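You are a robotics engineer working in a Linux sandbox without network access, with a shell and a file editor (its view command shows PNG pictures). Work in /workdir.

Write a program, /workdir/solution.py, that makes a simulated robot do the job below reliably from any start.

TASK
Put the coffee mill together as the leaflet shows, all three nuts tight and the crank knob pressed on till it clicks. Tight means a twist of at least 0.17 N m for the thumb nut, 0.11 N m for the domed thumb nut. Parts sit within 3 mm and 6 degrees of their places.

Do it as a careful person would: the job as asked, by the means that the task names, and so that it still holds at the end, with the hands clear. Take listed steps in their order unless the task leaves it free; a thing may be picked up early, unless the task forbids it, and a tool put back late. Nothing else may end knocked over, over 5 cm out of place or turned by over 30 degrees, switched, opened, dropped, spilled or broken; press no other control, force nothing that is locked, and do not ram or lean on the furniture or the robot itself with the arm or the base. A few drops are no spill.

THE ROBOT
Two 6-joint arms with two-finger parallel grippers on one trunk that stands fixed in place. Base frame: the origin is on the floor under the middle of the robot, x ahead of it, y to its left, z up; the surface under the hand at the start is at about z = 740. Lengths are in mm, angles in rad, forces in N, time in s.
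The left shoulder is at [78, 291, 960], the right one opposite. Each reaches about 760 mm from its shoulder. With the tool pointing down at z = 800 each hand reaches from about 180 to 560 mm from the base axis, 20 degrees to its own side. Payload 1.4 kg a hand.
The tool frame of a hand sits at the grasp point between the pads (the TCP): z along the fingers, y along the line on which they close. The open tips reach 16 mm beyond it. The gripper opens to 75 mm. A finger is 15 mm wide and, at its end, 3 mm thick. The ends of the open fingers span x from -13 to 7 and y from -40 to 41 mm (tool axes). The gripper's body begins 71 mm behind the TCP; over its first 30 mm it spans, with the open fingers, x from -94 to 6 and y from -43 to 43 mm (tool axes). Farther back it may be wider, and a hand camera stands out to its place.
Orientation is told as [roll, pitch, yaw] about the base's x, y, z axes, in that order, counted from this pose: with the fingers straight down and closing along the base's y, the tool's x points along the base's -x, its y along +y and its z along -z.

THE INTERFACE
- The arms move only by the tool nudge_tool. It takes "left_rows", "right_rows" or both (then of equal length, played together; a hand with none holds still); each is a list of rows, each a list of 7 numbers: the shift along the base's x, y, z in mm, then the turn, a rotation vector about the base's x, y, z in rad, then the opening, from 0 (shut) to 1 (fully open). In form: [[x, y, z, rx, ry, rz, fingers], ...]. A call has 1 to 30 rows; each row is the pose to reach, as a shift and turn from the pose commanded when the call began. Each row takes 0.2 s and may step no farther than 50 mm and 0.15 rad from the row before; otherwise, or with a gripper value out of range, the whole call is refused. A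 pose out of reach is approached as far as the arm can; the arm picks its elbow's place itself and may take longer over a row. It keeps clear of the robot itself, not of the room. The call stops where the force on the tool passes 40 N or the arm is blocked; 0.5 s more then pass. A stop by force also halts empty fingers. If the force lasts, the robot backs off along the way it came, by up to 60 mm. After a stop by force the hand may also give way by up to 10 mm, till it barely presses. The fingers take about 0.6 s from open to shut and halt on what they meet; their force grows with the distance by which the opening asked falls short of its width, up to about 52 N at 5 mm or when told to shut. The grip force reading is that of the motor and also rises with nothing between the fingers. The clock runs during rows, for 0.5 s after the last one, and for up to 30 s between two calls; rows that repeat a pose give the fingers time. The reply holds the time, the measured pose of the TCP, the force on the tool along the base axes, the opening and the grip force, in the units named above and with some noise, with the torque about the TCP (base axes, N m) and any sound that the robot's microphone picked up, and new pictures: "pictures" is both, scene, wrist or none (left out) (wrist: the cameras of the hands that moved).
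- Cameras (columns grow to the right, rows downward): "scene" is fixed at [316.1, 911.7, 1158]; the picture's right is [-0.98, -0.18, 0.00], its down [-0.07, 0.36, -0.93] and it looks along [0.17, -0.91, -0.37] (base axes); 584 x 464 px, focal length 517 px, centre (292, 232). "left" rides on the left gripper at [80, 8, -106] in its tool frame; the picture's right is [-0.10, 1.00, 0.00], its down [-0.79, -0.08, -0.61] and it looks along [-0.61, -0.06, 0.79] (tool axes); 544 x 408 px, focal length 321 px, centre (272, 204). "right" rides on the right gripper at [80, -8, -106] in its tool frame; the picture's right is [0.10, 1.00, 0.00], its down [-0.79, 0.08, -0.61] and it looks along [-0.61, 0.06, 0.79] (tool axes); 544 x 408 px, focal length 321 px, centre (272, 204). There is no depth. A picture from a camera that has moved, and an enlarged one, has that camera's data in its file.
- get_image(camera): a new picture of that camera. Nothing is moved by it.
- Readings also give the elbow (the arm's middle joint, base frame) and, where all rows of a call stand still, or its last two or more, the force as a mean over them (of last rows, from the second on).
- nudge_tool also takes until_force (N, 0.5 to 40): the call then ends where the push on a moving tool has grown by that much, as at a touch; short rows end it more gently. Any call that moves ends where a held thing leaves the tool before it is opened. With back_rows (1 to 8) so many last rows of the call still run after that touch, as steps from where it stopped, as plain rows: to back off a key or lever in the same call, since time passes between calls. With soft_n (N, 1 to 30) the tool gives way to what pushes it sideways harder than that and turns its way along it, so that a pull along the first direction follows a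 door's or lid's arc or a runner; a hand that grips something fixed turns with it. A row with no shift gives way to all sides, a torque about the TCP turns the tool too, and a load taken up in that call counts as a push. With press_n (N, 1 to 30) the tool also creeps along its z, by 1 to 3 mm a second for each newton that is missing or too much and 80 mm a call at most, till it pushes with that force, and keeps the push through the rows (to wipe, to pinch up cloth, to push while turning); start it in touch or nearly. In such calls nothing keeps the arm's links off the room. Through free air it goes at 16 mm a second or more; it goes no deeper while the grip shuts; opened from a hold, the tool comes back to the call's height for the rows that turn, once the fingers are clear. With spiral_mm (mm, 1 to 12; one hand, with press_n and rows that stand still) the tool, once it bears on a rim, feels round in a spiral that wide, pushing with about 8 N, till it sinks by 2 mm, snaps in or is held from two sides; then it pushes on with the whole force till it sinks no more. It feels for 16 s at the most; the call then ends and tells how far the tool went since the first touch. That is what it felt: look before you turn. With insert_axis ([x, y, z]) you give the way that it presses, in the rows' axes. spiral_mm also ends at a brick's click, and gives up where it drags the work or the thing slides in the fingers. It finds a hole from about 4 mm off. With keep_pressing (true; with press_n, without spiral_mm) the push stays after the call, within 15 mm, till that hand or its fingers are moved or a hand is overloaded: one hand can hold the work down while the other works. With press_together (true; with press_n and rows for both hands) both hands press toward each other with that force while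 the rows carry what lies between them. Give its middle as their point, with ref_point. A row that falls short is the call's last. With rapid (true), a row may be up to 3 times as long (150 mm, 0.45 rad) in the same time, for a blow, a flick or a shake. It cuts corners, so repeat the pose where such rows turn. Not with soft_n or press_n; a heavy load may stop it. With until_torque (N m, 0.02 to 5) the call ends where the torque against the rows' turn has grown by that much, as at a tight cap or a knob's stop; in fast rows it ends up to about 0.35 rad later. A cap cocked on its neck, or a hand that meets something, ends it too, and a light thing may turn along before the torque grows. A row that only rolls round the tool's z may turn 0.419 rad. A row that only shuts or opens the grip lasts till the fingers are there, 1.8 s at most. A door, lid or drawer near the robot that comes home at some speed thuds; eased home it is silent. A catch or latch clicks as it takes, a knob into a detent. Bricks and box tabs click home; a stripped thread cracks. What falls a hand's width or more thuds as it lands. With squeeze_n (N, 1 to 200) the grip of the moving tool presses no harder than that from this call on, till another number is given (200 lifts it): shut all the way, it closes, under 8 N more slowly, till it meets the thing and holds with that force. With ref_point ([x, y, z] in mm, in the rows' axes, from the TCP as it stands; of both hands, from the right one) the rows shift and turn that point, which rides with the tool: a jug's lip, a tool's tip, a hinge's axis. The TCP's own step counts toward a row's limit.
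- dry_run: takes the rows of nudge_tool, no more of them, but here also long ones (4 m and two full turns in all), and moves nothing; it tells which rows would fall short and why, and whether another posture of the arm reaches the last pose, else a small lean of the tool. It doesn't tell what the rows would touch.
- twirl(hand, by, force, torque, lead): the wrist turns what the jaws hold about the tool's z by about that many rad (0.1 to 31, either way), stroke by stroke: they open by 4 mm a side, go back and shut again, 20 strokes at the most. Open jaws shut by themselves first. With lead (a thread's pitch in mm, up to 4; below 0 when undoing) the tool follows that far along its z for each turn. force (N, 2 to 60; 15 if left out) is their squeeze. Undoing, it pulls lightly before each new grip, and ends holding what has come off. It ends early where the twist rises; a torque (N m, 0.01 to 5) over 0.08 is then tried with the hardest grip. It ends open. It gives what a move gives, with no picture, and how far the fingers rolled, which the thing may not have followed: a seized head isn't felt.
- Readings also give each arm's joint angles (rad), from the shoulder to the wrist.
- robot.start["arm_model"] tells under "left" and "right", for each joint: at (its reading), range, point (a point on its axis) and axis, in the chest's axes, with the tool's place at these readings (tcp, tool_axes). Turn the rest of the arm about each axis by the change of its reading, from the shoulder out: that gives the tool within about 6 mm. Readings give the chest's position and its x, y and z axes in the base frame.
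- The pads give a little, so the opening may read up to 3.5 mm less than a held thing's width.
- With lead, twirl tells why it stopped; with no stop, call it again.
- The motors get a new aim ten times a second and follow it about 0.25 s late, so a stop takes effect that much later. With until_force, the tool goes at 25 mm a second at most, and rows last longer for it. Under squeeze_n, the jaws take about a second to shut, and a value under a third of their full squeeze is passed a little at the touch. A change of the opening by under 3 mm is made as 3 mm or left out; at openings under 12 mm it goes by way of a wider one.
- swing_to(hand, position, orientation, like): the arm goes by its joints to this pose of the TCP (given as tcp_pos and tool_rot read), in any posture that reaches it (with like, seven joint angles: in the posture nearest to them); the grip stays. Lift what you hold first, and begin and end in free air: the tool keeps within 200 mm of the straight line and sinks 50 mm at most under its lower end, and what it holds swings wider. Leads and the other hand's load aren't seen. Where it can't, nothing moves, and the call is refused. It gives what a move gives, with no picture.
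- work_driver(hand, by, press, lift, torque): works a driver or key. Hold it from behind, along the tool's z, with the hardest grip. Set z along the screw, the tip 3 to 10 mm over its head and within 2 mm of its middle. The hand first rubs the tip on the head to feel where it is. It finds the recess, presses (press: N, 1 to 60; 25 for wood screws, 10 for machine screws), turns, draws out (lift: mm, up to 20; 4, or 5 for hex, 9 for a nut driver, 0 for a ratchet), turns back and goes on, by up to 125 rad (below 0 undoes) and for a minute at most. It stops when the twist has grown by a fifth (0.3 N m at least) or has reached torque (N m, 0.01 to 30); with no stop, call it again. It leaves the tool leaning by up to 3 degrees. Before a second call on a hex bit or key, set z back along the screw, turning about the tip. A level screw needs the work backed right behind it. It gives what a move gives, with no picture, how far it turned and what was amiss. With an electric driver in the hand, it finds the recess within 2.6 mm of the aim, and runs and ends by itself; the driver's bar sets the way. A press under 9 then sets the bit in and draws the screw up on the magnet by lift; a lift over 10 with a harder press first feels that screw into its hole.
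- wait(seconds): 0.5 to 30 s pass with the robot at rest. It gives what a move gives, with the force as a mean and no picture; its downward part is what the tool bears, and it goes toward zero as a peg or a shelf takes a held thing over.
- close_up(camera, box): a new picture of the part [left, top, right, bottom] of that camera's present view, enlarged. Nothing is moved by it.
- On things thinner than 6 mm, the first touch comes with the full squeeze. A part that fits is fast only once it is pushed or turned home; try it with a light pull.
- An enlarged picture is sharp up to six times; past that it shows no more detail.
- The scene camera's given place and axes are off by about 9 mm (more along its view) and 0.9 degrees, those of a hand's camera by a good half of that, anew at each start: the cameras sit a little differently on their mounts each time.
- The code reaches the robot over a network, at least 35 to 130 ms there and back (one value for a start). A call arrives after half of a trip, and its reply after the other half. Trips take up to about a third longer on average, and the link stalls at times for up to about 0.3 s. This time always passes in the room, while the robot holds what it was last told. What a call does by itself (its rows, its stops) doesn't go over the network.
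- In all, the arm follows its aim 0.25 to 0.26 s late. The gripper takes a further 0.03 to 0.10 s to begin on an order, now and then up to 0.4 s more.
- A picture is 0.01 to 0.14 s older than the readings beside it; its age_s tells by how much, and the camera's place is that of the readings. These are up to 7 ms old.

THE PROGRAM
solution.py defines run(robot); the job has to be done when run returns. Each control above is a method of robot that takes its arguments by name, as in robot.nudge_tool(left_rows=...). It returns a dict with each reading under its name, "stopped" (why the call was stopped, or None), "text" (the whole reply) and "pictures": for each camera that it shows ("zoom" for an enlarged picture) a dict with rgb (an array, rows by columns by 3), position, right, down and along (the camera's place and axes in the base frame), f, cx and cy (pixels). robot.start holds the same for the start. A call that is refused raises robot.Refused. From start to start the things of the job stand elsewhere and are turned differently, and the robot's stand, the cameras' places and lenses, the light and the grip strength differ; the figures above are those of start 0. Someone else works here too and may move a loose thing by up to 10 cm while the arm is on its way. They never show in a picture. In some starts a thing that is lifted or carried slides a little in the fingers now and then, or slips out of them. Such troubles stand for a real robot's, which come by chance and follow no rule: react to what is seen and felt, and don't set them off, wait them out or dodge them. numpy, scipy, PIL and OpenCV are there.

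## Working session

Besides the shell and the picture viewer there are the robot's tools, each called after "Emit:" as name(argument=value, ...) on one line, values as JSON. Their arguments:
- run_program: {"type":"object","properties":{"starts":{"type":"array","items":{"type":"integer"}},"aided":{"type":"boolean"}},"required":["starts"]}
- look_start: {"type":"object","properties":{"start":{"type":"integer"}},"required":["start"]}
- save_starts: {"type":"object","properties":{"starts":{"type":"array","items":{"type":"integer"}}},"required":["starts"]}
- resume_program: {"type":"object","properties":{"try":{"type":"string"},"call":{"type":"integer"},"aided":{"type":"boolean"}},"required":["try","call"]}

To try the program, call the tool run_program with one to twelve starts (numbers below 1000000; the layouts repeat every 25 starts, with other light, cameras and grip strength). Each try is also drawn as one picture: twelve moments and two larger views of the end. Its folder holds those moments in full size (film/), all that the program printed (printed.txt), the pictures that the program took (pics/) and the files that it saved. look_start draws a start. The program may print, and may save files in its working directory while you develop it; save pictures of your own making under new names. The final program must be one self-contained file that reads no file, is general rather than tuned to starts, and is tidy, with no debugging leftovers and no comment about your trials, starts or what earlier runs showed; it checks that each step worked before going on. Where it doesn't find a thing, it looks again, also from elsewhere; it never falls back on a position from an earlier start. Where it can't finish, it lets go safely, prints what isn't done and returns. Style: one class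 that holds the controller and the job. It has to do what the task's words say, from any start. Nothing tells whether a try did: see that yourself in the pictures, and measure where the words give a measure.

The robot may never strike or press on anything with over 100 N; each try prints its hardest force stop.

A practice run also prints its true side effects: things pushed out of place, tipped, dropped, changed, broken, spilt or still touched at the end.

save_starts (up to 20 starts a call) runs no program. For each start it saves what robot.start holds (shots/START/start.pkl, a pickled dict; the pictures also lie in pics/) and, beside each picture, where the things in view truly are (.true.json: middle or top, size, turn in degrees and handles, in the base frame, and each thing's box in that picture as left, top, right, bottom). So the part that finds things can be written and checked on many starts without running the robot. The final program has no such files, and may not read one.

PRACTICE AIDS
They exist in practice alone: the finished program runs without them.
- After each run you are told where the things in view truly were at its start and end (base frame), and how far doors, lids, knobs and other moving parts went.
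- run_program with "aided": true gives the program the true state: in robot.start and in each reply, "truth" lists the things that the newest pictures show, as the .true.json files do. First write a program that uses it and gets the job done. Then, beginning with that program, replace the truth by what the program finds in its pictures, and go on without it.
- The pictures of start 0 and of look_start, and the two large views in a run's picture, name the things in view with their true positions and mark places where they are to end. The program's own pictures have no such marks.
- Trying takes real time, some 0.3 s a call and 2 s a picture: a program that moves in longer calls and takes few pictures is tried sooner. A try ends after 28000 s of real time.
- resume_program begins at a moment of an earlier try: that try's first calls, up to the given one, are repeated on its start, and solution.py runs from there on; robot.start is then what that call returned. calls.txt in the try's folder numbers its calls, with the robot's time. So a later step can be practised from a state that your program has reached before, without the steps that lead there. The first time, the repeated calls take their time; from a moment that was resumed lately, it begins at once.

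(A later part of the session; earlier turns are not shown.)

```bash
cd /workdir; cat src/a_geom.py src/b_arm.py
```

```text
"""Put the coffee mill together.

The parts are found by fitting their outlines to the hand cameras' pictures, and the same
pictures calibrate the arms.  Lengths are in mm, angles in rad, poses are 4 x 4 matrices.
"""
import copy
import functools
import itertools
import math

import cv2
import numpy as np
from scipy.spatial import ConvexHull, cKDTree
from scipy.spatial.transform import Rotation

TABLE = 740.0
DEG = math.pi / 180


class Record:
    """Named values that belong together."""

    def __init__(self, **values):
        vars(self).update(values)


# ---------------------------------------------------------------- poses

def shift(x=0.0, y=0.0, z=0.0):
    pose = np.eye(4)
    pose[:3, 3] = x, y, z
    return pose


def turn(axis, angle):
    """A turn about the x, y or z axis (0, 1 or 2)."""
    i, j = (axis + 1) % 3, (axis + 2) % 3
    pose = np.eye(4)
    pose[i, i] = pose[j, j] = math.cos(angle)
    pose[j, i] = math.sin(angle)
    pose[i, j] = -pose[j, i]
    return pose


def placed(position, rotation):
    pose = shift(*position)
    pose[:3, :3] = rotation
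    return pose


def standing(x, y, z, yaw=0.0):
    return shift(x, y, z) @ turn(2, yaw)


def inverse(pose):
    return placed(-pose[:3, :3].T @ pose[:3, 3], pose[:3, :3].T)


def carry(pose, points):
    return np.asarray(points, float) @ pose[:3, :3].T + pose[:3, 3]


def displaced(pose, twist):
    """The pose after a shift and a turn about its own origin, both in the outer axes."""
    rotation = cv2.Rodrigues(np.array(twist[3:], float))[0]
    return placed(pose[:3, 3] + twist[:3], rotation @ pose[:3, :3])


def twist_between(start, end):
    rotation = Rotation.from_matrix(end[:3, :3] @ start[:3, :3].T).as_rotvec()
    return np.r_[end[:3, 3] - start[:3, 3], rotation]


def raised(pose, height):
    return shift(z=height) @ pose


def yaw_of(pose):
    return math.atan2(pose[1, 0] - pose[0, 1], pose[0, 0] + pose[1, 1])


def lean_of(pose):
    return math.acos(np.clip(pose[2, 2], -1, 1))


def upright(pose):
    return standing(*pose[:3, 3], yaw_of(pose))


def wrapped(angle, period=2 * math.pi):
    return (angle + period / 2) % period - period / 2


def length(vector):
    return float(np.linalg.norm(vector))


def both_axes(rotation):
    """Turns twists, where the rotation turns vectors."""
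    return np.kron(np.eye(2), rotation)


def pointing(yaw=0.0, pitch=0.0, roll=0.0):
    """A hand's orientation: fingers down at zero, swung away from the camera by pitch."""
    return turn(2, yaw) @ turn(1, -pitch) @ turn(0, roll) @ turn(1, math.pi)


# ---------------------------------------------------------------- solids

def box(x0, x1, y0, y1, z0, z1):
    return Record(round=False, low=np.array([x0, y0, z0], float), high=np.array([x1, y1, z1], float))


def lathe(profile, frame=np.eye(4), rims=None):
    """A solid of revolution from (radius, z) pairs; rims names those that are sharp edges."""
    r, z = np.array(profile, float).T
    return Record(round=True, r=r, z=z, frame=frame, rims=range(len(r)) if rims is None else rims)


def disc(radius, z0, z1, x=0.0, y=0.0):
    return lathe([(radius, z0), (radius, z1)], shift(x, y))


def inside(solid, points, margin):
    if not solid.round:
        return ((points > solid.low - margin) & (points < solid.high + margin)).all(-1)
    local = carry(inverse(solid.frame), points)
    z = local[..., 2]
    near = np.hypot(local[..., 0], local[..., 1]) < np.interp(z, solid.z, solid.r) + margin
    return near & (z > solid.z[0] - margin) & (z < solid.z[-1] + margin)


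def filled(shape, points, margin=-0.15):
    result = np.zeros(points.shape[:-1], bool)
    for solid in shape.solids:
        result |= inside(solid, points, margin)
    for hole in shape.holes:
        result &= ~inside(hole, points, -margin)
    return result


def segment(a, b, step):
    """Points along a straight edge, and its direction at each."""
    size = length(b - a)
    count = round(size / step)
    share = (np.arange(count) + 0.5) / max(count, 1)
    return a + (b - a) * share[:, None], np.tile((b - a) / max(size, 1e-9), (count, 1))


def circle(radius, z, step):
    angle = np.linspace(0, 2 * math.pi, max(12, int(2 * math.pi * radius / step)), endpoint=False)
    cos, sin = np.cos(angle), np.sin(angle)
    return np.c_[radius * cos, radius * sin, np.full(len(angle), z)], np.c_[-sin, cos, 0 * cos]


def solid_edges(solid, eye, step):
    """The sharp edges of a solid and, if an eye is given, its contours as seen from there."""
    if not solid.round:
        corners = [np.array(c) for c in itertools.product(*zip(solid.low, solid.high))]
        return [segment(a, b, step) for a, b in itertools.combinations(corners, 2) if (a != b).sum() == 1]
    r, z = solid.r, solid.z
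    found = [circle(r[i], z[i], step) for i in solid.rims]
    if eye is not None:
        eye = carry(inverse(solid.frame), eye)
        for i in np.flatnonzero(np.diff(z) > 0.5):
            cos = (r[i] + (r[i + 1] - r[i]) / (z[i + 1] - z[i]) * (eye[2] - z[i])) / (length(eye[:2]) + 1e-6)
            for side in (-1, 1) if abs(cos) < 1 else ():
                angle = math.atan2(eye[1], eye[0]) + side * math.acos(cos)
                out = np.array([math.cos(angle), math.sin(angle)])
                found.append(segment(np.r_[out * r[i], z[i]], np.r_[out * r[i + 1], z[i + 1]], step))
    return [(carry(solid.frame, p), d @ solid.frame[:3, :3].T) for p, d in found]


def shape_edges(shape, eye, step):
    found = [e for s in shape.solids for e in solid_edges(s, eye, step)]
    found += [e for s in shape.holes for e in solid_edges(s, None, step)]
    return np.concatenate([e[0] for e in found]), np.concatenate([e[1] for e in found])


def solid_skin(solid, step):
    """Points all over the surface of a solid."""
    def spread(a, b):
        return np.linspace(a, b, 2 + int(np.linalg.norm(np.subtract(b, a)) / step))
    if not solid.round:
        grid = np.stack(np.meshgrid(*map(spread, solid.low, solid.high)), -1).reshape(-1, 3)
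        return grid[~inside(solid, grid, -0.01)]
    profile = np.c_[np.r_[0, solid.r, 0], np.r_[solid.z[0], solid.z, solid.z[-1]]]
    rings = [circle(r, z, step)[0] for a, b in zip(profile, profile[1:]) for r, z in spread(a, b)[1:]]
    return carry(solid.frame, np.concatenate(rings))


def make_shape(solids, holes=(), step=4.0):
    shape = Record(solids=list(solids), holes=list(holes))
    skin = np.concatenate([solid_skin(s, step) for s in shape.solids + shape.holes])
    shape.skin = skin[filled(shape, skin, 0.05)]
    shape.pieces = [points[ConvexHull(points).vertices] for points in (solid_skin(s, 6) for s in shape.solids)]
    shape.low, shape.high = shape.skin.min(0), shape.skin.max(0)
    shape.middle = (shape.low + shape.high) / 2
    shape.reach = np.linalg.norm(shape.skin - shape.middle, axis=1).max() + 1
    corners = shape.skin[ConvexHull(shape.skin[:, :2]).vertices]
    shape.outline = np.concatenate([np.linspace(a, b, 1 + int(length(b - a) / 12), endpoint=False)
                                    for a, b in zip(corners, np.roll(corners, 1, 0))])
    return shape


# ---------------------------------------------------------------- the mill's parts

STUDS = [(52.5, 52.5), (-52.5, -52.5)]
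FRONTWARD = shift(z=23) @ turn(0, math.pi / 2)
CRANK_ARM = 84.5
SHAPES = {
    'case': make_shape(
        [box(-73, 73, -73, 73, 0.2, 8.8), box(-65, 65, -65, 65, 8.8, 89), box(-25.5, 25.5, -65.3, -65, 58, 76)]
        + [disc(2.9, 89, 107.5, *stud) for stud in STUDS],
        [box(-30.4, 30.4, -65, 32, 8.8, 51), disc(22.5, 77, 89), disc(5.7, 58, 77)], step=5),
    'drawer': make_shape(
        [box(-29, 29, -33, 62, 0.3, 39.5), box(-35, 35, -40, -33, 0.3, 46.3),
         lathe([(3.7, 40), (3.7, 53.5)], FRONTWARD), lathe([(8.5, 53.5), (8.5, 61.7)], FRONTWARD)],
        [box(-25, 25, -33, 58.5, 4, 39.5)]),
    'ring': make_shape([disc(21.9, 0.3, 23.7)], [lathe([(14.4, 0.3), (14.4, 20.8), (17.5, 23.7)])]),
    'spindle': make_shape(
        [disc(4.9, 0.3, 17), lathe([(13.7, 17), (7.5, 37.3)]), disc(4.9, 37.3, 102.5),
         box(-3.4, 3.4, -3.4, 3.4, 102.5, 113.2), disc(3, 113.2, 129.6)], step=3),
    'hopper': make_shape(
        [box(-63, 63, -63, 63, 0.2, 3.5), lathe([(26, 3.5), (38.3, 31), (38.4, 40.2)], rims=[0, 2])],
        [lathe([(21.7, 0.2), (35.2, 31), (35.3, 40.2)], rims=[0, 2])]
        + [disc(3.6, 0.2, 3.5, *stud) for stud in STUDS]),
    'nut': make_shape([disc(7.9, 0.3, 12.4), disc(11, 12.4, 23.7)], [disc(3.2, 0.3, 23.7)], step=3),
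    'lid': make_shape([disc(30, 0.3, 5.6), disc(39.5, 5.6, 9.2), disc(10.9, 9.2, 22)], [disc(5.5, 0.3, 22)]),
    'bush': make_shape([disc(9, 0.5, 9.5)], [disc(5.55, 0.5, 9.5)], step=3),
    'wheel': make_shape([disc(18, 0.5, 7.5)], [disc(5.55, 0.5, 7.5)]),
    'crank': make_shape(
        [disc(10.8, 0.3, 10), box(8, 79, -5.5, 5.5, 0.3, 6), disc(8.9, 0.3, 6.3, CRANK_ARM),
         disc(3.9, 6.3, 20.8, CRANK_ARM)], [box(-3.8, 3.8, -3.8, 3.8, 0.3, 10)], step=3),
    'washer': make_shape([disc(10, 0.5, 2.5)], [disc(3.55, 0.5, 2.5)], step=3),
    'dome': make_shape(
        [disc(12, 0.3, 14.4), lathe([(9.4, 14.4), (8.2, 18.5), (5, 22), (0.1, 23)], rims=[0])], step=3),
    'knob': make_shape(
        [lathe([(9.1, 0.3), (8.5, 7), (13.7, 14), (15.3, 20), (14.6, 26), (10.9, 31), (7.6, 33.2)],
               rims=[0, 6])], step=3),
    'block': make_shape([box(-25, 25, -76, 24, 0.3, 25), box(-3.5, 3.5, -67, -37, 25, 33)]),
    'rack': make_shape(
        [box(-127, 127, -44, 44, 0.3, 20)] + [disc(6, 20, 125 if x > 100 else 98, x, y)
                                              for x in range(-105, 106, 42) for y in (-22, 22)], step=7),
}


# ---------------------------------------------------------------- the arms

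AXES = [2, 1, 1, 1, 0, 2]
LINKS = [shift(20, 0, 0), shift(0, 0, 264), shift(245, 0, 60), shift(0, 0, -74), np.eye(4),
         shift(-44, 0, -166.3) @ turn(1, math.pi)]
LOWEST = np.array([-2.5, -1.536, -1.536, -3.107, -1.536, -2.06])
HIGHEST = np.array([2.5, 2.059, 1.483, -0.035, 1.536, 2.06])
# How far a joint's aim must lead it, forward and backward, before friction lets it follow.
LEAD_UP = np.array([6, 13, 12.5, 9, 9.3, 6.6]) * 1e-3
LEAD_DOWN = np.array([6.3, 21, 14, 10, 6.6, 6]) * 1e-3
# Backlash between a joint's reading and its link; gravity takes up most of it in the middle joints.
PLAY = np.array([4, 0, 1, 1, 3, 2]) * 1e-3
# An arm's calibration: shift and tilt of its foot, zero of each joint, place of the camera.
CALIBRATION_MEAN = np.r_[0, 0, 0, 0, -0.015, np.zeros(12)]
CALIBRATION_SPREAD = np.r_[[6] * 3, [0.012] * 2, [0.03] * 6, [4.5] * 3, [0.005] * 3]


def joint_frames(foot, angles):
    """The frame of each joint, and last that of the tool."""
    frames = [foot]
    for axis, angle, link in zip(AXES, angles, LINKS):
        frames.append(frames[-1] @ turn(axis, angle) @ link)
    return frames


def joint_angles(foot, tool):
    """The angles that put the tool at this pose, and how far they stay inside their range."""
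    wrist = inverse(foot) @ tool @ inverse(LINKS[5])
    x, y, z = wrist[:3, 3]
    swing = math.atan2(y, x)
    r = turn(2, -swing) @ wrist
    pitch = math.atan2(r[0, 2], r[2, 2])
    out, up = math.hypot(x, y) - 20 + 74 * math.sin(pitch), z + 74 * math.cos(pitch)
    upper, fore, span = 264, math.hypot(245, 60), math.hypot(out, up)
    cos = (span ** 2 - upper ** 2 - fore ** 2) / (2 * upper * fore)
    bend = math.acos(max(-1, min(1, cos)))
    shoulder = math.atan2(out, up) - math.atan2(fore * math.sin(bend), upper + fore * math.cos(bend))
    elbow = bend - math.atan2(245, 60)
    angles = np.array([swing, shoulder, elbow, pitch - shoulder - elbow,
                       -math.asin(max(-1, min(1, r[1, 2]))), math.atan2(r[1, 0], r[1, 1])])
    room = min((angles - LOWEST).min(), (HIGHEST - angles).min(), (bend - 0.3) / 2)
    return angles, room


def joint_effects(frames, point):
    """The twist of a point on the hand for a turn of each joint, as columns."""
    axes = np.array([f[:3, axis] for f, axis in zip(frames, AXES)])
    pivots = np.array([f[:3, 3] for f in frames[:6]])
    return np.r_[np.cross(axes, point - pivots).T, axes.T]


def rigid_effects(pivot, axes, point):
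    """The twist of a point for shifts along, and turns about, axes through a pivot, as columns."""
    return np.block([[axes, np.cross(axes.T, point - pivot).T], [np.zeros((3, 3)), axes]])


def joint_leads(angles, way):
    """How far each aim must lead its joint; the shoulder's friction grows with the arm's reach."""
    reach = joint_frames(np.eye(4), angles)[4][:2, 3]
    return np.where(way > 0, LEAD_UP, -LEAD_DOWN) * np.r_[1, np.clip(length(reach) / 325, 0.75, 1.5), np.ones(4)]


def true_foot(arm):
    return displaced(arm.foot, np.r_[arm.calibration[:5], 0])


def camera_mount(arm):
    return displaced(arm.mount, arm.calibration[11:])


def link_angles(arm, readings, push):
    return readings + arm.calibration[5:11] - PLAY * push


def body_distance(points):
    """The least distance from the points to the robot's platform and the feet of its arms."""
    x, y, z = points[:, 0], np.abs(points[:, 1]), points[:, 2]
    platform = np.linalg.norm(np.maximum([x - 160, y - 430, z - 838], 0), axis=0)
    foot = np.linalg.norm(np.maximum([np.hypot(x - 60, y - 300) - 55, z - 973], 0), axis=0)
    return min(platform.min(), foot.min())


@functools.lru_cache(maxsize=None)
def hand_hulls(opening):
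    """The hand as convex pieces in the tool frame: corner points and face planes of each."""
    def slab(x0, x1, y0, y1, z0, z1):
        return list(itertools.product((x0, x1), (y0, y1), (z0, z1)))
    # Sections of a finger: z, far edge, and thickness at the near and at the far edge.
    sections = [(15.5, -4.5, 2.3, 2.3), (-12.7, -28, 7.5, 5), (-36, -50, 17, 8), (-49, -94, 23, 12),
                (-57, -94, 23, 23)]
    pieces = []
    for side in (-1, 1):
        for pair in zip(sections, sections[1:]):
            pieces.append([(x, side * (opening / 2 + w), z) for z, far, near_w, far_w in pair
                           for x, w in ((8, 0), (8, near_w), (far, 0), (far, far_w))])
    pieces += [slab(-96, 8, -44, 44, -90, -57), slab(-94, -10, -35, 35, -200, -90),
               slab(-10, 99, -24, 24, -126, -88)]
    return [Record(corners=np.array(p, float), planes=np.unique(ConvexHull(p).equations.round(5), axis=0))
            for p in pieces]


def hull_distance(hulls, points):
    """The least distance, or a little less, from the pieces to any of the points."""
    least = 60.0
    for hull in hulls:
        low, high = hull.corners.min(0) - least, hull.corners.max(0) + least
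        near = points[((points > low - 1) & (points < high + 1)).all(1)]
        if len(near):
            least = min(least, max(0.0, (near @ hull.planes[:, :3].T + hull.planes[:, 3]).max(1).min()))
    return least


def behind_hulls(hulls, points, eye, margin):
    """Which of the points one of the pieces hides from the eye."""
    hidden = np.zeros(len(points), bool)
    for hull in hulls:
        at_point = points @ hull.planes[:, :3].T + hull.planes[:, 3] - margin
        rate = hull.planes[:, :3] @ eye + hull.planes[:, 3] - margin - at_point
        crossing = -at_point / np.where(np.abs(rate) < 1e-9, 1e-9, rate)
        enter = np.where(rate < 0, crossing, 0).max(1)
        leave = np.where(rate >= 0, crossing, 1).min(1)
        hidden |= np.maximum(enter, 0) < np.minimum(leave, 1)
    return hidden
```

```bash
cd /workdir; cat src/c_vis.py src/c_wfind.py
```

```text
# ---------------------------------------------------------------- pictures

MARCH = np.r_[0.6, 1.2, 2, np.arange(3, 230, 2.5)]
FINGER_WIRE = np.array([(7.7, 2, 15.3), (7.7, 7.4, -12.7), (7.9, 22.4, -49.2), (8, 0, 15),
                        (-5.5, 0, 13.3), (-45.6, 1.8, -33.4)])


def make_view(picture, camera, tool, opening):
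    """A hand camera's picture, with the poses of the camera and of the hand that hides part of it."""
    rgb = np.asarray(picture['rgb'])
    image = cv2.GaussianBlur(np.sqrt(rgb.astype(np.float32) * 255 + 400), (0, 0), 0.7)
    return Record(rgb=rgb, image=image, f=picture['f'], centre=np.array([picture['cx'], picture['cy']]),
                  size=np.array(rgb.shape[1::-1]), camera=camera, tool=tool, opening=opening,
                  hulls=hand_hulls(round(opening))[:-1], field=None, tints=None)


def project(view, points):
    local = carry(inverse(view.camera), points)
    return local[..., :2] / np.maximum(local[..., 2:], 1) * view.f + view.centre


def sight_lines(view, pixels):
    flat = (np.asarray(pixels, float) - view.centre) / view.f
    return np.concatenate([flat, np.ones(flat.shape[:-1] + (1,))], -1) @ view.camera[:3, :3].T


def on_level(view, pixels, z):
    lines = sight_lines(view, pixels)
    return view.camera[:3, 3] + lines * ((z - view.camera[2, 3]) / np.minimum(lines[..., 2:], -1e-3))


def sample(image, pixels):
    pixels = (pixels - 0.5).astype(np.float32)
    return cv2.remap(image, pixels[..., 0], pixels[..., 1], cv2.INTER_LINEAR, borderMode=cv2.BORDER_REPLICATE)


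def behind_shape(shape, pose, points, eye):
    back = inverse(pose)
    points = carry(back, points)
    lines = carry(back, eye) - points
    lines /= np.linalg.norm(lines, axis=1)[:, None]
    along = ((shape.middle - points) * lines).sum(1)
    miss = np.linalg.norm(points + lines * along[:, None] - shape.middle, axis=1)
    hidden = (miss < shape.reach) & (along > -shape.reach)
    if hidden.any():
        steps = np.maximum(along[hidden] - shape.reach, 0)[:, None] + MARCH[MARCH < 2 * shape.reach]
        hidden[hidden] = filled(shape, points[hidden, None] + lines[hidden, None] * steps[..., None]).any(1)
    return hidden


def in_sight(view, points, blockers):
    """Which points show in the picture, past the hand and the (shape, pose) pairs."""
    pixels = project(view, points)
    seen = ((pixels > 3) & (pixels < view.size - 3)).all(1)
    eye, back = view.camera[:3, 3], inverse(view.tool)
    seen[seen] = ~behind_hulls(view.hulls, carry(back, points[seen]), carry(back, eye), 0.7)
    for shape, pose in blockers:
        seen[seen] = ~behind_shape(shape, pose, points[seen], eye)
    return seen


def edge_normals(view, points, directions):
    """Where edge points lie in the picture, the edges' normals there, and the pixels per mm along them."""
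    pixels = project(view, points)
    along = (project(view, points + 0.05 * directions) - pixels) / 0.05
    stretch = np.linalg.norm(along, axis=1) + 1e-9
    return pixels, np.c_[-along[:, 1], along[:, 0]] / stretch[:, None], stretch


def alone(shape):
    return [(shape, np.eye(4))]


def outline(view, body, pose, others=(), spacing=4.0):
    """The edge points that should show of a body, a list of (shape, pose within the body) pairs."""
    eye = view.camera[:3, 3]
    parts = [(shape, pose @ place) for shape, place in body]
    scale = view.f / min(length(carry(place, shape.middle) - eye) for shape, place in parts)
    points, directions = [], []
    for shape, place in parts:
        local = shape_edges(shape, carry(inverse(place), eye), spacing / scale)
        points.append(carry(place, local[0]))
        directions.append(local[1] @ place[:3, :3].T)
    points = np.concatenate(points)
    pixels, normals, stretch = edge_normals(view, points, np.concatenate(directions))
    seen = stretch > 0.2 * scale
    seen[seen] = in_sight(view, points[seen], [*parts, *others])
    return Record(points=points[seen], pixels=pixels[seen], normals=normals[seen], scale=scale)


def edges_across(view, pixels, normals, width):
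    """The three strongest edges within `width` pixels along each normal: offsets and strengths."""
    steps = np.arange(-width - 2, width + 3)
    line = pixels[:, None] + normals[:, None] * steps[:, None]
    aside = np.c_[normals[:, 1], -normals[:, 0]][:, None]
    profile = sum(sample(view.image, line + k * aside) for k in (-1.5, 0, 1.5)) / 3
    slope = np.linalg.norm(profile[:, 2:] - profile[:, :-2], axis=2) / 2
    before, here, after = slope[:, :-2], slope[:, 1:-1], slope[:, 2:]
    strength = np.where((here > before) & (here >= after), here, 0)
    offset = steps[2:-2] + 0.5 * (before - after) / np.minimum(before - 2 * here + after, -1e-6) * (strength > 0)
    best = np.argsort(-strength, 1)[:, :3]
    return np.take_along_axis(offset, best, 1), np.take_along_axis(strength, best, 1)


def pixel_effects(view, points, pixels, normals, origin):
    """How far each edge point moves along its normal for a twist about the origin."""
    depth = carry(inverse(view.camera), points)[:, 2:]
    slant = -((pixels - view.centre) / view.f * normals).sum(1)
    push = np.c_[normals, slant] * view.f / depth @ view.camera[:3, :3].T
    return np.c_[push, np.cross(points - origin, push)]


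def match_edges(effects, offsets, strengths, stiffness, pull, width, blur):
    """The twist that best lays the edge points on edges, against a spring that holds the prior."""
    twist = np.zeros(effects.shape[1])
    rows = np.arange(len(effects))
    for spread in np.geomspace(max(width * 0.6, blur), max(width * 0.25, blur), 7):
        miss = offsets - (effects @ twist)[:, None]
        fitness = np.clip((strengths - 1) / 8, 0, 1) ** 0.7 / (1 + (miss / spread) ** 2) ** 2
        best = fitness.argmax(1)
        weight = fitness[rows, best] / (2 * blur) ** 2
        information = effects.T @ (effects * weight[:, None])
        twist = np.linalg.solve(information + stiffness, effects.T @ (weight * offsets[rows, best]) + pull)
    hits = (np.abs(offsets - (effects @ twist)[:, None]) < 1.6 * blur) & (strengths > 2)
    return twist, information, hits.any(1)


def refine(view, body, pose, spread, others=(), widths=(3, 1.5, 0.8), prior=None):
    """Fit a body's pose to the picture, searching the given widths (mm) in turn.

    spread is the doubt, in the prior pose's own axes, of its three shifts and three turns.
    """
    prior = pose if prior is None else prior
    axes = both_axes(prior[:3, :3])
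    stiffness = axes @ np.diag(np.array(spread, float) ** -2) @ axes.T
    for width in widths:
        edge = outline(view, body, pose, others)
        if len(edge.points) < 10:
            return Record(pose=pose, support=0.0, count=0, information=np.zeros((6, 6)))
        width, blur = max(2, round(width * edge.scale)), max(0.75, 0.22 * edge.scale)
        effects = pixel_effects(view, edge.points, edge.pixels, edge.normals, pose[:3, 3])
        twist, information, hits = match_edges(effects, *edges_across(view, edge.pixels, edge.normals, width),
                                               stiffness, stiffness @ twist_between(pose, prior), width, blur)
        pose = displaced(pose, twist)
    return Record(pose=pose, support=hits.mean(), count=len(hits), information=information)


def edge_field(image, blur):
    """Edge direction at each pixel as a double angle, of length near one at any clear edge."""
    dx, dy = cv2.Sobel(image, cv2.CV_32F, 1, 0) / 8, cv2.Sobel(image, cv2.CV_32F, 0, 1) / 8
    cos, sin = (dx * dx - dy * dy).sum(2), (2 * dx * dy).sum(2)
    return cv2.GaussianBlur(np.dstack([cos, sin]) / (np.hypot(cos, sin) + 12)[..., None], (0, 0), blur)


def doubled(normals):
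    return np.c_[normals[:, 0] ** 2 - normals[:, 1] ** 2, 2 * normals[:, 0] * normals[:, 1]]


def seek(view, body, pose, radius, others=()):
    """Slide a body across the line of sight, by up to `radius` mm, to where it best meets edges."""
    edge = outline(view, body, pose, others)
    if len(edge.points) < 10:
        return pose
    if view.field is None:
        view.field = edge_field(view.image, max(1.2, 0.4 * edge.scale))
    reach = int(radius * edge.scale) + 1
    field = np.pad(view.field, ((reach, reach), (reach, reach), (0, 0)))
    score = np.zeros((2 * reach + 1, 2 * reach + 1), np.float32)
    for (u, v), direction in zip(edge.pixels.astype(int), doubled(edge.normals).astype(np.float32)):
        score += field[v:v + 2 * reach + 1, u:u + 2 * reach + 1] @ direction
    step = np.array(cv2.minMaxLoc(score)[3]) - reach
    depth = carry(inverse(view.camera), edge.points)[:, 2].mean()
    return shift(*view.camera[:3, :2] @ step * depth / view.f) @ pose


def finger_edges(opening, camera_y):
    """Points on the fingers' edges that the hand's own camera sees, with their directions."""
    found = []
    for side in (-1, 1):
        wire = FINGER_WIRE * (1, side, 1) + (0, side * opening / 2, 0)
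        runs = [(0, 1), (1, 2)] + [(3, 4), (4, 5)] * int(side * camera_y < opening / 2 - 6)
        found += [segment(0.93 * wire[a] + 0.07 * wire[b], 0.13 * wire[a] + 0.87 * wire[b], 1.5) for a, b in runs]
    return np.concatenate([f[0] for f in found]), np.concatenate([f[1] for f in found])


def fit_mount(views, mount):
    """Where the camera sits on the hand, from pictures of its fingers at several openings."""
    views = [copy.copy(view) for view in views]
    wires = [finger_edges(view.opening, mount[1, 3]) for view in views]
    grid = np.stack(np.meshgrid(*[np.arange(-14, 14.1, 1.0)] * 3), -1).reshape(-1, 3)
    score = -(grid ** 2).sum(1) / 100
    for view, (points, directions) in zip(views, wires):
        view.camera = mount
        normals = edge_normals(view, points[::2], directions[::2])[1]
        seen = sample(edge_field(view.image, 1.2), project(view, points[::2] - grid[:, None]))
        score += (seen * doubled(normals)).sum((1, 2))
    twist = np.r_[grid[score.argmax()], 0, 0, 0]
    stiffness = np.diag(CALIBRATION_SPREAD[11:] ** -2)
    for width in (4, 3, 2, 2):
        parts = []
        for view, (points, directions) in zip(views, wires):
            view.camera = displaced(mount, twist)
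            pixels, normals, _ = edge_normals(view, points, directions)
            parts.append((-pixel_effects(view, points, pixels, normals, view.camera[:3, 3]),
                          *edges_across(view, pixels, normals, width)))
        step, information, hits = match_edges(*map(np.concatenate, zip(*parts)), stiffness, -stiffness @ twist,
                                              width, 0.75)
        twist = twist + step
    return Record(twist=twist, information=information, support=hits.mean())


def loosened(information, spread):
    """The information that is left of a fit when errors of this size come on top."""
    return np.linalg.solve(np.eye(6) + information @ np.diag(np.square(spread)), information)




# ---------------------------------------------------------------- searching the table

CELL = 2.0
WHOLE_TABLE = np.array([(130.0, -420.0), (790.0, 560.0)])
# Colours against the table's, as logarithms of red / green, blue / green and green: mean and spread.
RED = ((1.05, -0.17, -1.5), (0.3, 0.25, 0.8))
BRASS = ((0.25, -1.1, -0.6), (0.17, 0.4, 0.7))
BLUE = ((-0.42, 0.58, -1.2), (0.25, 0.22, 0.7))
BLACK = ((0.0, 0.03, -1.4), (0.07, 0.14, 0.45))
STEEL = ((0.0, 0.0, -0.3), (0.07, 0.14, 0.7))
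WOOD = ((0.36, -0.35, -1.2), (0.16, 0.35, 0.7))
DARK_WOOD = ((0.19, -0.08, -1.1), (0.08, 0.16, 0.4))
LABEL = ((0.18, -0.55, -0.27), (0.04, 0.15, 0.17))
# For each kind of thing: its colour, into how many like sectors it divides as seen from above
# (0 if it is round), and the score from which it counts as found.
LOOKS = {'lid': (BRASS, 0, 1.2), 'hopper': (RED, 4, 1.1), 'case': (WOOD, 4, 0.8), 'rack': (WOOD, 2, 0.7),
         'drawer': (WOOD, 1, 1.1), 'block': (WOOD, 1, 0.9), 'ring': (BLACK, 0, 1.2), 'wheel': (BLACK, 0, 1.2),
         'knob': (DARK_WOOD, 0, 1.1), 'nut': (BRASS, 0, 1.2), 'bush': (BLUE, 0, 1.2), 'crank': (STEEL, 1, 1.0),
         'dome': (STEEL, 0, 1.1), 'washer': (BRASS, 0, 1.2)}
# How far a close look may correct a thing's pose, where that differs from the rule: shifts and turns.
DOUBTS = {'case': (6, 6, 3, 0.02, 0.02, 0.03), 'spindle': (4, 4, 2, 0.008, 0.008, 0.05),
          'crank': (4, 4, 2, 0.015, 0.03, 0.08)}
ON_THE_BLOCK = {'spindle': shift(z=8), 'washer': shift(0, -52, 33)}
# Places to look from: bearing and distance from the arm's foot, the hand's yaw and pitch, its opening.
VIEWPOINTS = {'left': [(30, 320, -90, 0, 40), (30, 260, -60, 30, 20), (0, 410, -95, 0, 0), (-15, 320, 90, 0, 0),
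                       (-30, 320, -30, 0, 0), (-60, 260, 60, 30, 0)],
              'right': [(0, 320, 60, 15, 40), (30, 320, -90, 0, 20), (60, 320, -60, 30, 0), (45, 320, 80, 0, 0),
                        (25, 410, 70, 10, 0), (10, 320, 30, 20, 0)]}


def uncovered(view, blockers):
    """A mask of the pixels that neither the hand nor the (shape, pose) pairs cover."""
    mask = np.pad(np.ones(view.size[::-1] - 4, np.uint8), 2)
    pieces = [carry(view.tool, hull.corners) for hull in view.hulls[:-1]]
    for piece in pieces + [carry(pose, piece) for shape, pose in blockers for piece in shape.pieces]:
        piece = piece[carry(inverse(view.camera), piece)[:, 2] > 10]
        if len(piece):
            cv2.fillConvexPoly(mask, cv2.convexHull(project(view, piece).astype(np.int32)), 0)
    return cv2.erode(mask, np.ones((5, 5), np.uint8)).astype(np.float32)


def level_grid(area, z, cell):
    return np.dstack(np.broadcast_arrays(*np.meshgrid(*[np.arange(*span, cell) for span in area.T]), z))


def tints(view):
    """The picture's colours against the table's, which is the commonest light grey on its level."""
    logs = np.log(view.rgb.astype(np.float32) + 4)
    pixels = project(view, level_grid(WHOLE_TABLE, TABLE, 8))
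    seen = sample(logs, pixels)[sample(uncovered(view, ()), pixels) > 0.5]
    grey = seen[np.ptp(seen, axis=1) < 0.3]
    if len(grey) > 20:
        logs -= np.median(grey[grey[:, 1] > np.percentile(grey[:, 1], 95) - 0.35], axis=0)
    return np.dstack([logs[..., 0] - logs[..., 1], logs[..., 2] - logs[..., 1], logs[..., 1]])


def colour_match(view, colour):
    """How well each pixel fits a colour; steel is as grey as the table, and is told by its glints."""
    if view.tints is None:
        view.tints = tints(view)
    match = 1 / (1 + (((view.tints - np.float32(colour[0])) / np.float32(colour[1])) ** 2 @ np.float32([0.25] * 3)) ** 2)
    if colour is STEEL:
        light = cv2.GaussianBlur(view.tints[..., 2], (0, 0), 0.8)
        contrast = cv2.morphologyEx(light, cv2.MORPH_GRADIENT, np.ones((5, 5), np.uint8))
        match *= np.clip(contrast / 0.25 - 0.4, 0, 1)
    return match


@functools.lru_cache(maxsize=None)
def top_pattern(kind):
    """What a thing shows from above, height by height: level edges, its bulk and the moat round it."""
    def some(points, count):
        return points[np.random.default_rng(0).permutation(len(points))[:count]]
    shape = SHAPES[kind]
    points, directions = shape_edges(shape, None, max(2.0, shape.reach / 9))
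    keep = (np.abs(directions[:, 2]) < 0.01) & (points[:, 2] > 2)
    keep &= ~behind_shape(shape, np.eye(4), points, shape.middle + (0, 0, 1e5))
    points, directions, levels = points[keep], directions[keep], []
    while len(points) > 0.15 * keep.sum():
        z = max(np.unique(points[:, 2]), key=lambda z: (np.abs(points[:, 2] - z) < 1).sum())
        here = np.abs(points[:, 2] - z) < 1
        grid = level_grid(np.array([shape.low[:2] - 16, shape.high[:2] + 16]), z - 1.5, 1.5).reshape(-1, 3)
        bulk = np.any([inside(solid, grid, -1) for solid in shape.solids], axis=0)
        gap = cKDTree(shape.skin[:, :2]).query(grid[:, :2])[0]
        levels.append(Record(z=z, edge=points[here], normals=directions[here][:, [1, 0, 2]] * (-1, 1, 0),
                             bulk=some(grid[bulk], 24), moat=some(grid[(gap > 10) & (gap < 16)], 24)))
        points, directions = points[~here], directions[~here]
    return levels


def plan_layer(views, masks, matches, area, z):
    """The views' mean on a level grid, in three planes: two for edge directions, one for the colour."""
    grid = level_grid(area, z, CELL).astype(np.float32)
    total, weights = 0, 0.35
    for view, mask, match in zip(views, masks, matches):
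        local = cv2.transform(grid, inverse(view.camera)[:3])
        depth = np.maximum(local[..., 2], 1)
        pixels = np.dstack([local[..., i] / depth * float(view.f) + float(view.centre[i]) for i in (0, 1)])
        weight = sample(mask, pixels) * np.minimum(1, (350 / depth) ** 2)
        field = edge_field(sample(view.image, pixels), 0.6)
        total = total + weight * np.array([field[..., 0], field[..., 1], sample(match, pixels)])
        weights = weights + weight
    return total / weights


def pattern_scores(levels, layers, pose, reach):
    """How well the pattern, turned about the pose's origin, fits at each cell that is `reach` from the rim."""
    rows, columns = np.array(layers[0].shape[1:]) - 2 * reach
    scores = np.zeros((rows, columns), np.float32)
    edge_count = sum(len(level.edge) for level in levels)
    for level, layer in zip(levels, layers):
        directions = doubled(level.normals @ pose[:3, :3].T) / edge_count
        share = len(level.edge) / edge_count / 24
        for plane, points, weights in ((0, level.edge, directions[:, 0]), (1, level.edge, directions[:, 1]),
                                       (2, level.bulk, 0.6 * share), (2, level.moat, -0.5 * share)):
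            cells = np.round(carry(pose, points)[:, :2] / CELL).astype(int) + reach
            for (i, j), weight in zip(cells, np.broadcast_to(weights, len(cells))):
                cv2.scaleAdd(layer[plane, j:j + rows, i:i + columns], weight, scores, scores)
    return scores


def vote(views, kind, blockers=(), area=WHOLE_TABLE, z=TABLE, count=3):
    """The likeliest places of a thing that stands upright with its middle in the area: (score, pose) pairs."""
    shape, levels, (colour, sectors, _) = SHAPES[kind], top_pattern(kind), LOOKS[kind]
    radius = np.linalg.norm((shape.skin - shape.middle)[:, :2], axis=1).max()
    reach = int((radius + 18) / CELL)
    masks, matches = [uncovered(view, blockers) for view in views], [colour_match(view, colour) for view in views]
    wider = area + np.array([[-reach], [reach]]) * CELL
    layers = [plan_layer(views, masks, matches, wider, z + level.z) for level in levels]
    poses = [turn(2, yaw) @ shift(*-shape.middle[:2])
             for yaw in (np.arange(0, 2 * math.pi / sectors, 6 / radius) if sectors else [0.0])]
    scores = np.array([pattern_scores(levels, layers, pose, reach) for pose in poses])
    best, found = scores.max(0), []
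    for _ in range(count):
        _, score, _, (i, j) = cv2.minMaxLoc(best)
        found.append((score, shift(*area[0] + CELL * np.array([i, j]), z) @ poses[scores[:, j, i].argmax()]))
        cv2.circle(best, (i, j), int(radius / CELL) + 3, -1, -1)
    return found


def label_seen(views, pose, blockers):
    """Above zero if the views show the case's label on its front, below zero if they show plain wood there."""
    points = carry(pose, [(x, -66, z) for x in range(-18, 19, 9) for z in (62, 67, 72)])
    matches = []
    for view in views:
        eye = carry(inverse(pose), view.camera[:3, 3]) - (0, -66, 67)
        if -eye[1] > 0.3 * length(eye):
            seen = in_sight(view, points, blockers)
            matches += list(sample(colour_match(view, LABEL), project(view, points))[seen, 0] - 0.3)
    return sum(matches) / (len(matches) + 10)


def look_alikes(kind, pose):
    """The poses that a view from above hardly tells from this one."""
    middle, sectors = shift(*SHAPES[kind].middle), LOOKS[kind][1]
    return [pose @ middle @ turn(2, yaw) @ inverse(middle)
            for yaw in np.linspace(0, 2 * math.pi, max(sectors, 2) if sectors else 1, endpoint=False)]
```

```bash
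cd /workdir; cat src/c_xgrip.py src/d_core.py src/e_plan.py
```

```text
# ---------------------------------------------------------------- holding and fitting

def pinch(offset, tip, yaw=0.0, pitch=0.0):
    """The hand's pose, in a thing's frame, with its fingertips on both sides of the point (0, offset, tip)."""
    back = np.interp(pitch / DEG, [10, 30, 45], [7, 2.5, 0])
    return standing(0, offset, tip, yaw) @ shift(-back) @ pointing(0, pitch) @ shift(-8, 0, -15.5)


PITCH_HANDICAPS = {0: 1.5, 13: 0, 25: 2, 35: 7, 45: 11}


def grip_rule(width, tip, offset=0.0, bearings=range(0, 180, 15)):
    """How a thing is held: its width between the pads, and the grasps that may be used."""
    choices = list(itertools.product(PITCH_HANDICAPS, bearings, (0, math.pi)))
    return Record(width=width, tip=tip, pitches=np.array([pitch for pitch, _, _ in choices]),
                  handicaps=np.array([PITCH_HANDICAPS[pitch] for pitch, _, _ in choices]),
                  grasps=[turn(2, bearing * DEG) @ pinch(offset, tip, flip, pitch * DEG)
                          for pitch, bearing, flip in choices])


GRIPS = {'case': grip_rule(43, 81, 43.5, range(0, 360, 90)), 'drawer': grip_rule(7, 34, -36.5, [0]),
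         'ring': grip_rule(44, 14), 'spindle': grip_rule(10, 64), 'hopper': grip_rule(5, 31, 36.6, range(0, 360, 15)),
         'nut': grip_rule(22, 13), 'lid': grip_rule(22, 11.5), 'bush': grip_rule(18, 2.5), 'wheel': grip_rule(36, 2),
         'crank': grip_rule(22, 2.5, 0, [0]), 'washer': grip_rule(20, -4, 0, [90]), 'dome': grip_rule(24, 3),
         'knob': grip_rule(31, 14)}


def fitting(host, seat, mouth, turns=24, tilt=0, rest=None, over=None, torque=None):
    """Where a part belongs on the case, and the heights at which it meets its host, is let go and is carried in.

    It fits in so many turns about its axis; one with little play is set on at a tilt (degrees).
    """
    return Record(host=host, seat=shift(*seat), mouth=mouth - seat[2], rest=(rest or seat[2]) - seat[2],
                  over=(over or mouth) - seat[2], turns=np.linspace(0, 2 * math.pi, turns, endpoint=False),
                  tilt=tilt * DEG, torque=torque)


# In the leaflet's order.  The torques are as the wrist reads them, its own friction included.
FITTINGS = {
    'case': fitting(None, (0, 0, 0), 0),
    'drawer': fitting('case', (0, -32, 9), 9, turns=1),
    'ring': fitting('case', (0, 0, 78), 90),
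    'spindle': fitting('case', (0, 0, 60), 102, turns=4),
    'hopper': fitting('case', (0, 0, 90), 108, turns=2, tilt=8, over=185),
    'first nut': fitting('case', (*STUDS[0], 94), 108, tilt=10, rest=100, torque=0.32),
    'second nut': fitting('case', (*STUDS[1], 94), 108, tilt=10, rest=100, torque=0.32),
    'lid': fitting('spindle', (0, 0, 124), 190),
    'bush': fitting('spindle', (0, 0, 146), 190),
    'wheel': fitting('spindle', (0, 0, 156), 190),
    'crank': fitting('spindle', (0, 0, 164), 190, turns=1, tilt=10),
    'washer': fitting('spindle', (0, 0, 174), 190, tilt=10, rest=178.5),
    'dome': fitting('spindle', (0, 0, 177.5), 190, tilt=10, rest=184, torque=0.28),
    'knob': fitting('crank', (CRANK_ARM, 0, 170), 185),
}
HOVER = 22
THREAD_TURNS = 6.2
# The drawer's way in: it starts this far out, and the fingers that hold it can follow it this far.
DRAWER_START, DRAWER_END = shift(0, -109, 1.2), shift(0, -28, 1.2)
# Poses of the shut fingers on the drawer's knob, leaning away from the case.
DRAWER_PUSHES = [shift(0, -64, 21) @ turn(0, lean * DEG) @ pinch(0, 0, flip, pitch * DEG)
                 for lean in (20, 35) for pitch in (0, 15, 30) for flip in (0, math.pi)]
# Poses of a level hand at the crank's end: with a finger on each side, and with one above and one below.
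CRANK_CAGES = [standing(0, 0, 6, math.pi + side * DEG) @ pointing(0, pitch * DEG) @ shift(-1, 0, -3)
               for pitch in (84, 76, 68) for side in (0, -15, 15, -30, 30)]
KNOB_PINCHES = [standing(1, 0, 20, math.pi + side * DEG) @ pointing(0, 84 * DEG) @ turn(2, roll) @ shift(-1, 0, -12)
                for side in (0, -15, 15, -30, 30, -45, 45, -60, 60) for roll in (-math.pi / 2, math.pi / 2)]
# What has to be free round the case while the drawer goes in, and while the mill is built.
DOCK_ZONE = [box(-91, 91, -91, 91, -1e3, 1e3), box(-48, 48, -215, 0, -1e3, 1e3)]
SITE_ZONE = [box(-103, 103, -103, 103, -1e3, 1e3), box(-40, 40, -130, 0, -1e3, 1e3)]


def in_zone(zone, pose, points, margin=0.0):
    local = carry(inverse(pose), points)
    return np.any([inside(solid, local, margin) for solid in zone], axis=0)


def lift_from(pose):
    """The poses that a thing passes when it is taken from here or set down here."""
    return [raised(pose, 50), raised(pose, 5)]


def ways_in(name, site):
    """For each turn in which a part fits, the poses that it passes on its way on to a case at the site."""
    rule = FITTINGS[name]
    passed = ([raised(DRAWER_START, 45), DRAWER_START, DRAWER_END] if name == 'drawer'
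              else [shift(z=rule.over + HOVER + 5), shift(z=rule.rest + 5)])
    return [[site @ rule.seat @ turn(2, spin) @ pose for pose in passed] for spin in rule.turns]


def crank_end(pose):
    return standing(*carry(pose, (CRANK_ARM, 0, 0)), yaw_of(pose))


# ---------------------------------------------------------------- the controller and the job

class Setback(Exception):
    """A step did not work out."""


class MillBuilder:
    def __init__(self, robot):
        self.robot = robot
        self.arms = [self.make_arm(side, sign) for side, sign in (('left', 1), ('right', -1))]
        self.things = {}
        self.bench = None
        self.back = math.inf
        self.sites = {}
        self.disturbed = False
        self.setbacks = 0
        self.dice = np.random.default_rng(0)
        self.take_readings(robot.start)
        for arm in self.arms:
            arm.aim = arm.readings.copy()
            arm.asked = arm.opening

    def make_arm(self, side, sign):
        along = np.array([-0.6092, -0.06 * sign, 0.7908])
        right = np.array([-0.098 * sign, 0.9952, 0])
        axes = Rotation.from_matrix(np.c_[right, np.cross(along, right), along]).as_matrix()
        foot = np.add(self.robot.start['arm_model'][side]['point'][0], self.robot.start['chest position'])
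        return Record(side=side, sign=sign, foot=shift(foot[0], foot[1], self.robot.start['chest position'][2]),
                      mount=placed((80, 8 * sign, -106), axes), calibration=CALIBRATION_MEAN.copy(),
                      push=np.zeros(6), doubt=np.full(6, 0.002 ** 2), fingers=None,
                      held=None, grasp=None, origin=None, retreat=None)

    # ------------------------------------------------------------ talking to the robot

    def call(self, control, **arguments):
        try:
            reply = getattr(self.robot, control)(**arguments)
        except self.robot.Refused as refusal:
            raise Setback(f'{control} was refused: {refusal}') from None
        self.take_readings(reply)
        return reply

    def take_readings(self, reply):
        for arm in self.arms:
            if f'{arm.side}_tcp_pos' in reply:
                rotation = Rotation.from_euler('xyz', reply[f'{arm.side}_tool_rot']).as_matrix()
                tool = placed(reply[f'{arm.side}_tcp_pos'], rotation) @ pointing()
                arm.readings = joint_angles(arm.foot, tool)[0]
                arm.opening = reply[f'{arm.side}_opening']
                arm.twist = reply[f'{arm.side}_wrist_torque'][2]

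    def angles(self, arm):
        return link_angles(arm, arm.readings, arm.push)

    def hand(self, arm, angles=None):
        """The hand's true pose, as far as the calibration knows it."""
        return joint_frames(true_foot(arm), self.angles(arm) if angles is None else angles)[-1]

    def solve(self, arm, pose):
        return joint_angles(true_foot(arm), pose)

    def other(self, arm):
        return self.arms[arm is self.arms[0]]

    # ------------------------------------------------------------ moving

    def drive(self, arm, path, opening=None, touching=False, rest=1, **options):
        """Lead the links through a list of joint angles, allowing for friction and backlash."""
        opening = arm.asked if opening is None else opening
        last, aim, aims = self.angles(arm), arm.aim, []
        origin, push, way = arm.readings.copy(), arm.push.copy(), np.zeros(6)
        expected, pace = arm.readings, 0.0
        for target in path:
            moving = np.abs(target - last) > 2e-4
            back = moving & (np.sign(target - last) == -way)
            origin[back], push[back] = expected[back], way[back]
            way = np.where(moving, np.sign(target - last), way)
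            pace = max(0.6 * pace, np.abs(target - last).max())
            last = np.where(moving, target, last)
            expected = np.where(moving, target - arm.calibration[5:11] + way * PLAY, expected)
            goal = np.where(moving, expected + joint_leads(target, way), aim)
            step = twist_between(joint_frames(arm.foot, aim)[-1], joint_frames(arm.foot, goal)[-1])
            count = 1 + int(max(length(step[:3]) / 46, length(step[3:]) / 0.14) / (3 if options.get('rapid') else 1))
            aims += [aim + (goal - aim) * (i + 1) / count for i in range(count)]
            aim = goal
        aims += aims[-1:] * rest
        for first in range(0, len(aims), 30):
            reply = self.send(arm, aims[first:first + 30], opening, **options)
        moved = arm.readings - origin
        arm.push = np.clip(push + moved / np.maximum(PLAY, 1e-4), -1, 1)
        arm.doubt = arm.doubt + 0.0005 ** 2 + (0.004 * min(1, np.abs(moved[1:5]).max())) ** 2
        if not touching:
            gain = (np.abs(moved) > 0.006) * arm.doubt / (arm.doubt + (0.003 + 0.1 * pace) ** 2)
            arm.aim, arm.doubt = arm.aim + gain * (arm.readings - expected), arm.doubt * (1 - gain)
        return reply

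    def send(self, arm, aims, opening, **options):
        start = joint_frames(arm.foot, arm.aim)[-1]
        rows = [twist_between(start, joint_frames(arm.foot, aim)[-1]).tolist() + [float(min(opening / 75, 1))]
                for aim in aims]
        reply = self.call('nudge_tool', **{f'{arm.side}_rows': rows}, **options)
        arm.aim, arm.asked = aims[-1], opening
        if reply['stopped'] or 'out of reach' in reply['text'] or 'would meet' in reply['text']:
            arm.aim = arm.readings.copy()
            self.distrust_aim(arm)
            raise Setback(reply['stopped'] or f'the {arm.side} arm fell short')
        return reply

    def distrust_aim(self, arm):
        """The aim is to be learnt anew from the next moves, as after a stop or a change of load."""
        arm.doubt = arm.doubt + 0.015 ** 2

    def line(self, arm, start, end, pace):
        """Joint angles along the straight way between two poses of the hand, or None if out of reach."""
        twist = twist_between(start, end)
        count = 1 + int(max(length(twist[:3]) / pace, length(twist[3:]) / 0.1))
        solved = [self.solve(arm, displaced(start, twist * (i + 1) / count)) for i in range(count)]
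        return [angles for angles, _ in solved] if min(room for _, room in solved) > -0.01 else None

    def go(self, arm, goal, pace, **options):
        """Move the hand straight to the goal, by `pace` mm a row."""
        path = self.line(arm, self.hand(arm), goal, pace)
        if path is None:
            raise Setback(f'the {arm.side} hand cannot reach its goal')
        return self.drive(arm, path, **options)

    def follow(self, arm, poses, **options):
        solved = [self.solve(arm, pose) for pose in poses]
        if min(room for _, room in solved) < -0.01:
            raise Setback(f'the {arm.side} hand cannot reach its goal')
        return self.drive(arm, [angles for angles, _ in solved], **options)

    def grip(self, arm, opening, **options):
        return self.send(arm, [arm.aim], opening, **options)

    # ------------------------------------------------------------ what is known of the things

    def add(self, name, pose):
        kind = name.split()[-1]
        self.things[name] = Record(name=name, kind=kind, shape=SHAPES[kind], pose=pose, host=None, seat=None,
                                   lost=False, done=False, turned=0.0, decoys=[])
        return self.things[name]

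    def put(self, thing, pose, host=None):
        """Note where a thing is, and on what; whatever rides on it goes along."""
        thing.pose, thing.host = pose, host
        thing.seat = inverse(host.pose) @ pose if host else None
        for rider in self.things.values():
            if rider.host is thing:
                self.put(rider, pose @ rider.seat, thing)

    def lose(self, thing):
        thing.lost = self.disturbed = True
        thing.decoys.append(thing.pose[:2, 3].copy())
        self.put(thing, thing.pose)

    def parts(self):
        return [self.things[name] for name in FITTINGS]

    def family(self, thing):
        """The thing and all that rides on it."""
        return [thing] + [member for rider in self.things.values() if rider.host is thing
                          for member in self.family(rider)]

    def body(self, thing):
        return [(member.shape, inverse(thing.pose) @ member.pose) for member in self.family(thing)]

    def scenery(self, *left_out):
        """The (shape, pose) of everything but the families of the given things."""
        for arm in self.arms:
            if arm.held:
                self.put(arm.held, self.hand(arm) @ arm.grasp)
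        names = {member.name for thing in left_out for member in self.family(thing)}
        return [(thing.shape, thing.pose) for thing in self.things.values() if thing.name not in names]

    def loose(self):
        """The things that stand on the table by themselves."""
        return [thing for thing in self.things.values()
                if thing.host is None and not any(arm.held is thing for arm in self.arms)]

    # ------------------------------------------------------------ keeping clear

    def cloud(self, *left_out):
        """Points on all things but the given ones."""
        return np.concatenate([np.zeros((1, 3))] + [carry(pose, shape.skin) for shape, pose in self.scenery(*left_out)])

    def partner_cloud(self, arm):
        partner = self.other(arm)
        return carry(self.hand(partner), np.concatenate([
            np.linspace(a, b, 5) for hull in hand_hulls(round(partner.opening))
            for a, b in itertools.combinations(hull.corners, 2)]))

    def leaflet_distance(self, points):
        """The leaflet leans back from just behind the farthest part."""
        return ((self.back - points[:, 0]) * math.cos(25 * DEG) + (points[:, 2] - TABLE) * math.sin(25 * DEG)).min()

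    def clearance(self, arm, pose, opening, cloud):
        """How far the hand stays from the cloud, the table and the leaflet; -1 where the arm cannot go."""
        angles, room = self.solve(arm, pose)
        if room < 0.04:
            return -1.0
        hulls = hand_hulls(round(opening))
        corners = np.concatenate([hull.corners for hull in hulls[:-1]])
        read = joint_frames(arm.foot, angles - arm.calibration[5:11])[-1]
        if body_distance(carry(read, corners)) < 22 or body_distance(carry(read, arm.mount[None, :3, 3])) < 30:
            return -1.0
        bulk = carry(pose, np.r_[corners[corners[:, 2] < -30], hulls[-1].corners])
        near = cloud[(np.abs(cloud - carry(pose, (-20, 0, -90))) < 190).all(1)]
        return min(hull_distance(hulls, carry(inverse(pose), near)), bulk[:, 2].min() - TABLE,
                   self.leaflet_distance(bulk))

    def load_clearance(self, arm, pose, tree):
        """How far the held thing stays from the points of the tree and from the rest; -1 if it leans too far."""
        if arm.held is None:
            return 60.0
        pose = pose @ arm.grasp
        if arm.held.kind == 'case' and lean_of(pose) > 12 * DEG:
            return -1.0
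        skin = np.concatenate([carry(pose @ place, shape.skin[::3]) for shape, place in self.body(arm.held)])
        return min(tree.query(skin, distance_upper_bound=60)[0].min(), skin[:, 2].min() - TABLE,
                   body_distance(skin), self.leaflet_distance(skin), 60)

    def routes(self, arm, start, goal):
        """Ways between two sets of joint angles, the lowest first: up, across and down."""
        def lifted(angles, height):
            pose = self.hand(arm, angles)
            for rise in np.arange(height, 0, -10):
                path = self.line(arm, pose, raised(pose, rise), 15)
                if path:
                    return [angles] + path
            return [angles]

        def between(a, b):
            return list(np.linspace(a, b, 2 + int(np.abs(b - a).max() / 0.04)))[1:]

        heights = (0, 40, 80, 130, 190)
        ups, downs = {h: lifted(start, h) for h in heights}, {h: lifted(goal, h)[::-1] for h in heights}
        options = [(up + down + 900 * swing, up, down, swing) for up in heights for down in heights
                   for swing in ((0, 0.12, 0.25, 0.4) if up and down else (0,))]
        for _, up, down, swing in sorted(options):
            first, last = ups[up], downs[down]
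            a, b = first[-1] - swing * np.eye(6)[1], last[0] - swing * np.eye(6)[1]
            yield first + between(first[-1], a) + between(a, b) + between(b, last[0]) + last[1:]
            straight = None if swing else self.line(arm, self.hand(arm, a), self.hand(arm, b), 15)
            if straight:
                yield first + straight + last[1:]

    def travel(self, arm, goal, opening=None, **options):
        """Move the hand, with what it holds, to the goal by a way that keeps clear of everything."""
        opening = arm.asked if opening is None else opening
        width = arm.opening if arm.held else max(opening, arm.opening)
        cloud = np.r_[self.cloud(*[arm.held] if arm.held else []), self.partner_cloud(arm)]
        tree = cKDTree(cloud)
        start, (end, _) = self.angles(arm), self.solve(arm, goal)
        known = {}

        def free(angles):
            key = angles.round(3).tobytes()
            if key not in known:
                pose = self.hand(arm, angles)
                known[key] = pose[:3, 3], min(self.clearance(arm, pose, width, cloud),
                                              self.load_clearance(arm, pose, tree))
            return known[key]

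        def safe(angles, margin):
            position, room = free(angles)
            return room >= min(margin, *[gap - 2 + 0.15 * length(position - place)
                                         for place, gap in (free(start), free(end))])

        for margin in (22, 12) if free(end)[1] > 0 else ():
            for path in self.routes(arm, start, end):
                if all(safe(angles, margin) for angles in path[::4] + path):
                    return self.drive(arm, self.thinned(arm, path), opening, **options)
        raise Setback(f'no clear way for the {arm.side} hand')

    def thinned(self, arm, path):
        """As few of the path's steps as keep the hand's pace moderate."""
        kept, last = [], self.hand(arm, path[0])
        for angles in path[1:-1]:
            pose = self.hand(arm, angles)
            step = twist_between(last, pose)
            if length(step[:3]) > 22 or length(step[3:]) > 0.075:
                kept.append(angles)
                last = pose
        last = kept[-1] if kept else path[0]
        return kept + [last + (path[-1] - last) * share for share in (0.55, 0.85, 1)]

    def park(self, arm):
        place = shift(240, 430 * arm.sign, 985) @ pointing(0.5 * arm.sign, 0.1)
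        if length(self.hand(arm)[:3, 3] - place[:3, 3]) > 40:
            self.travel(arm, place)
```

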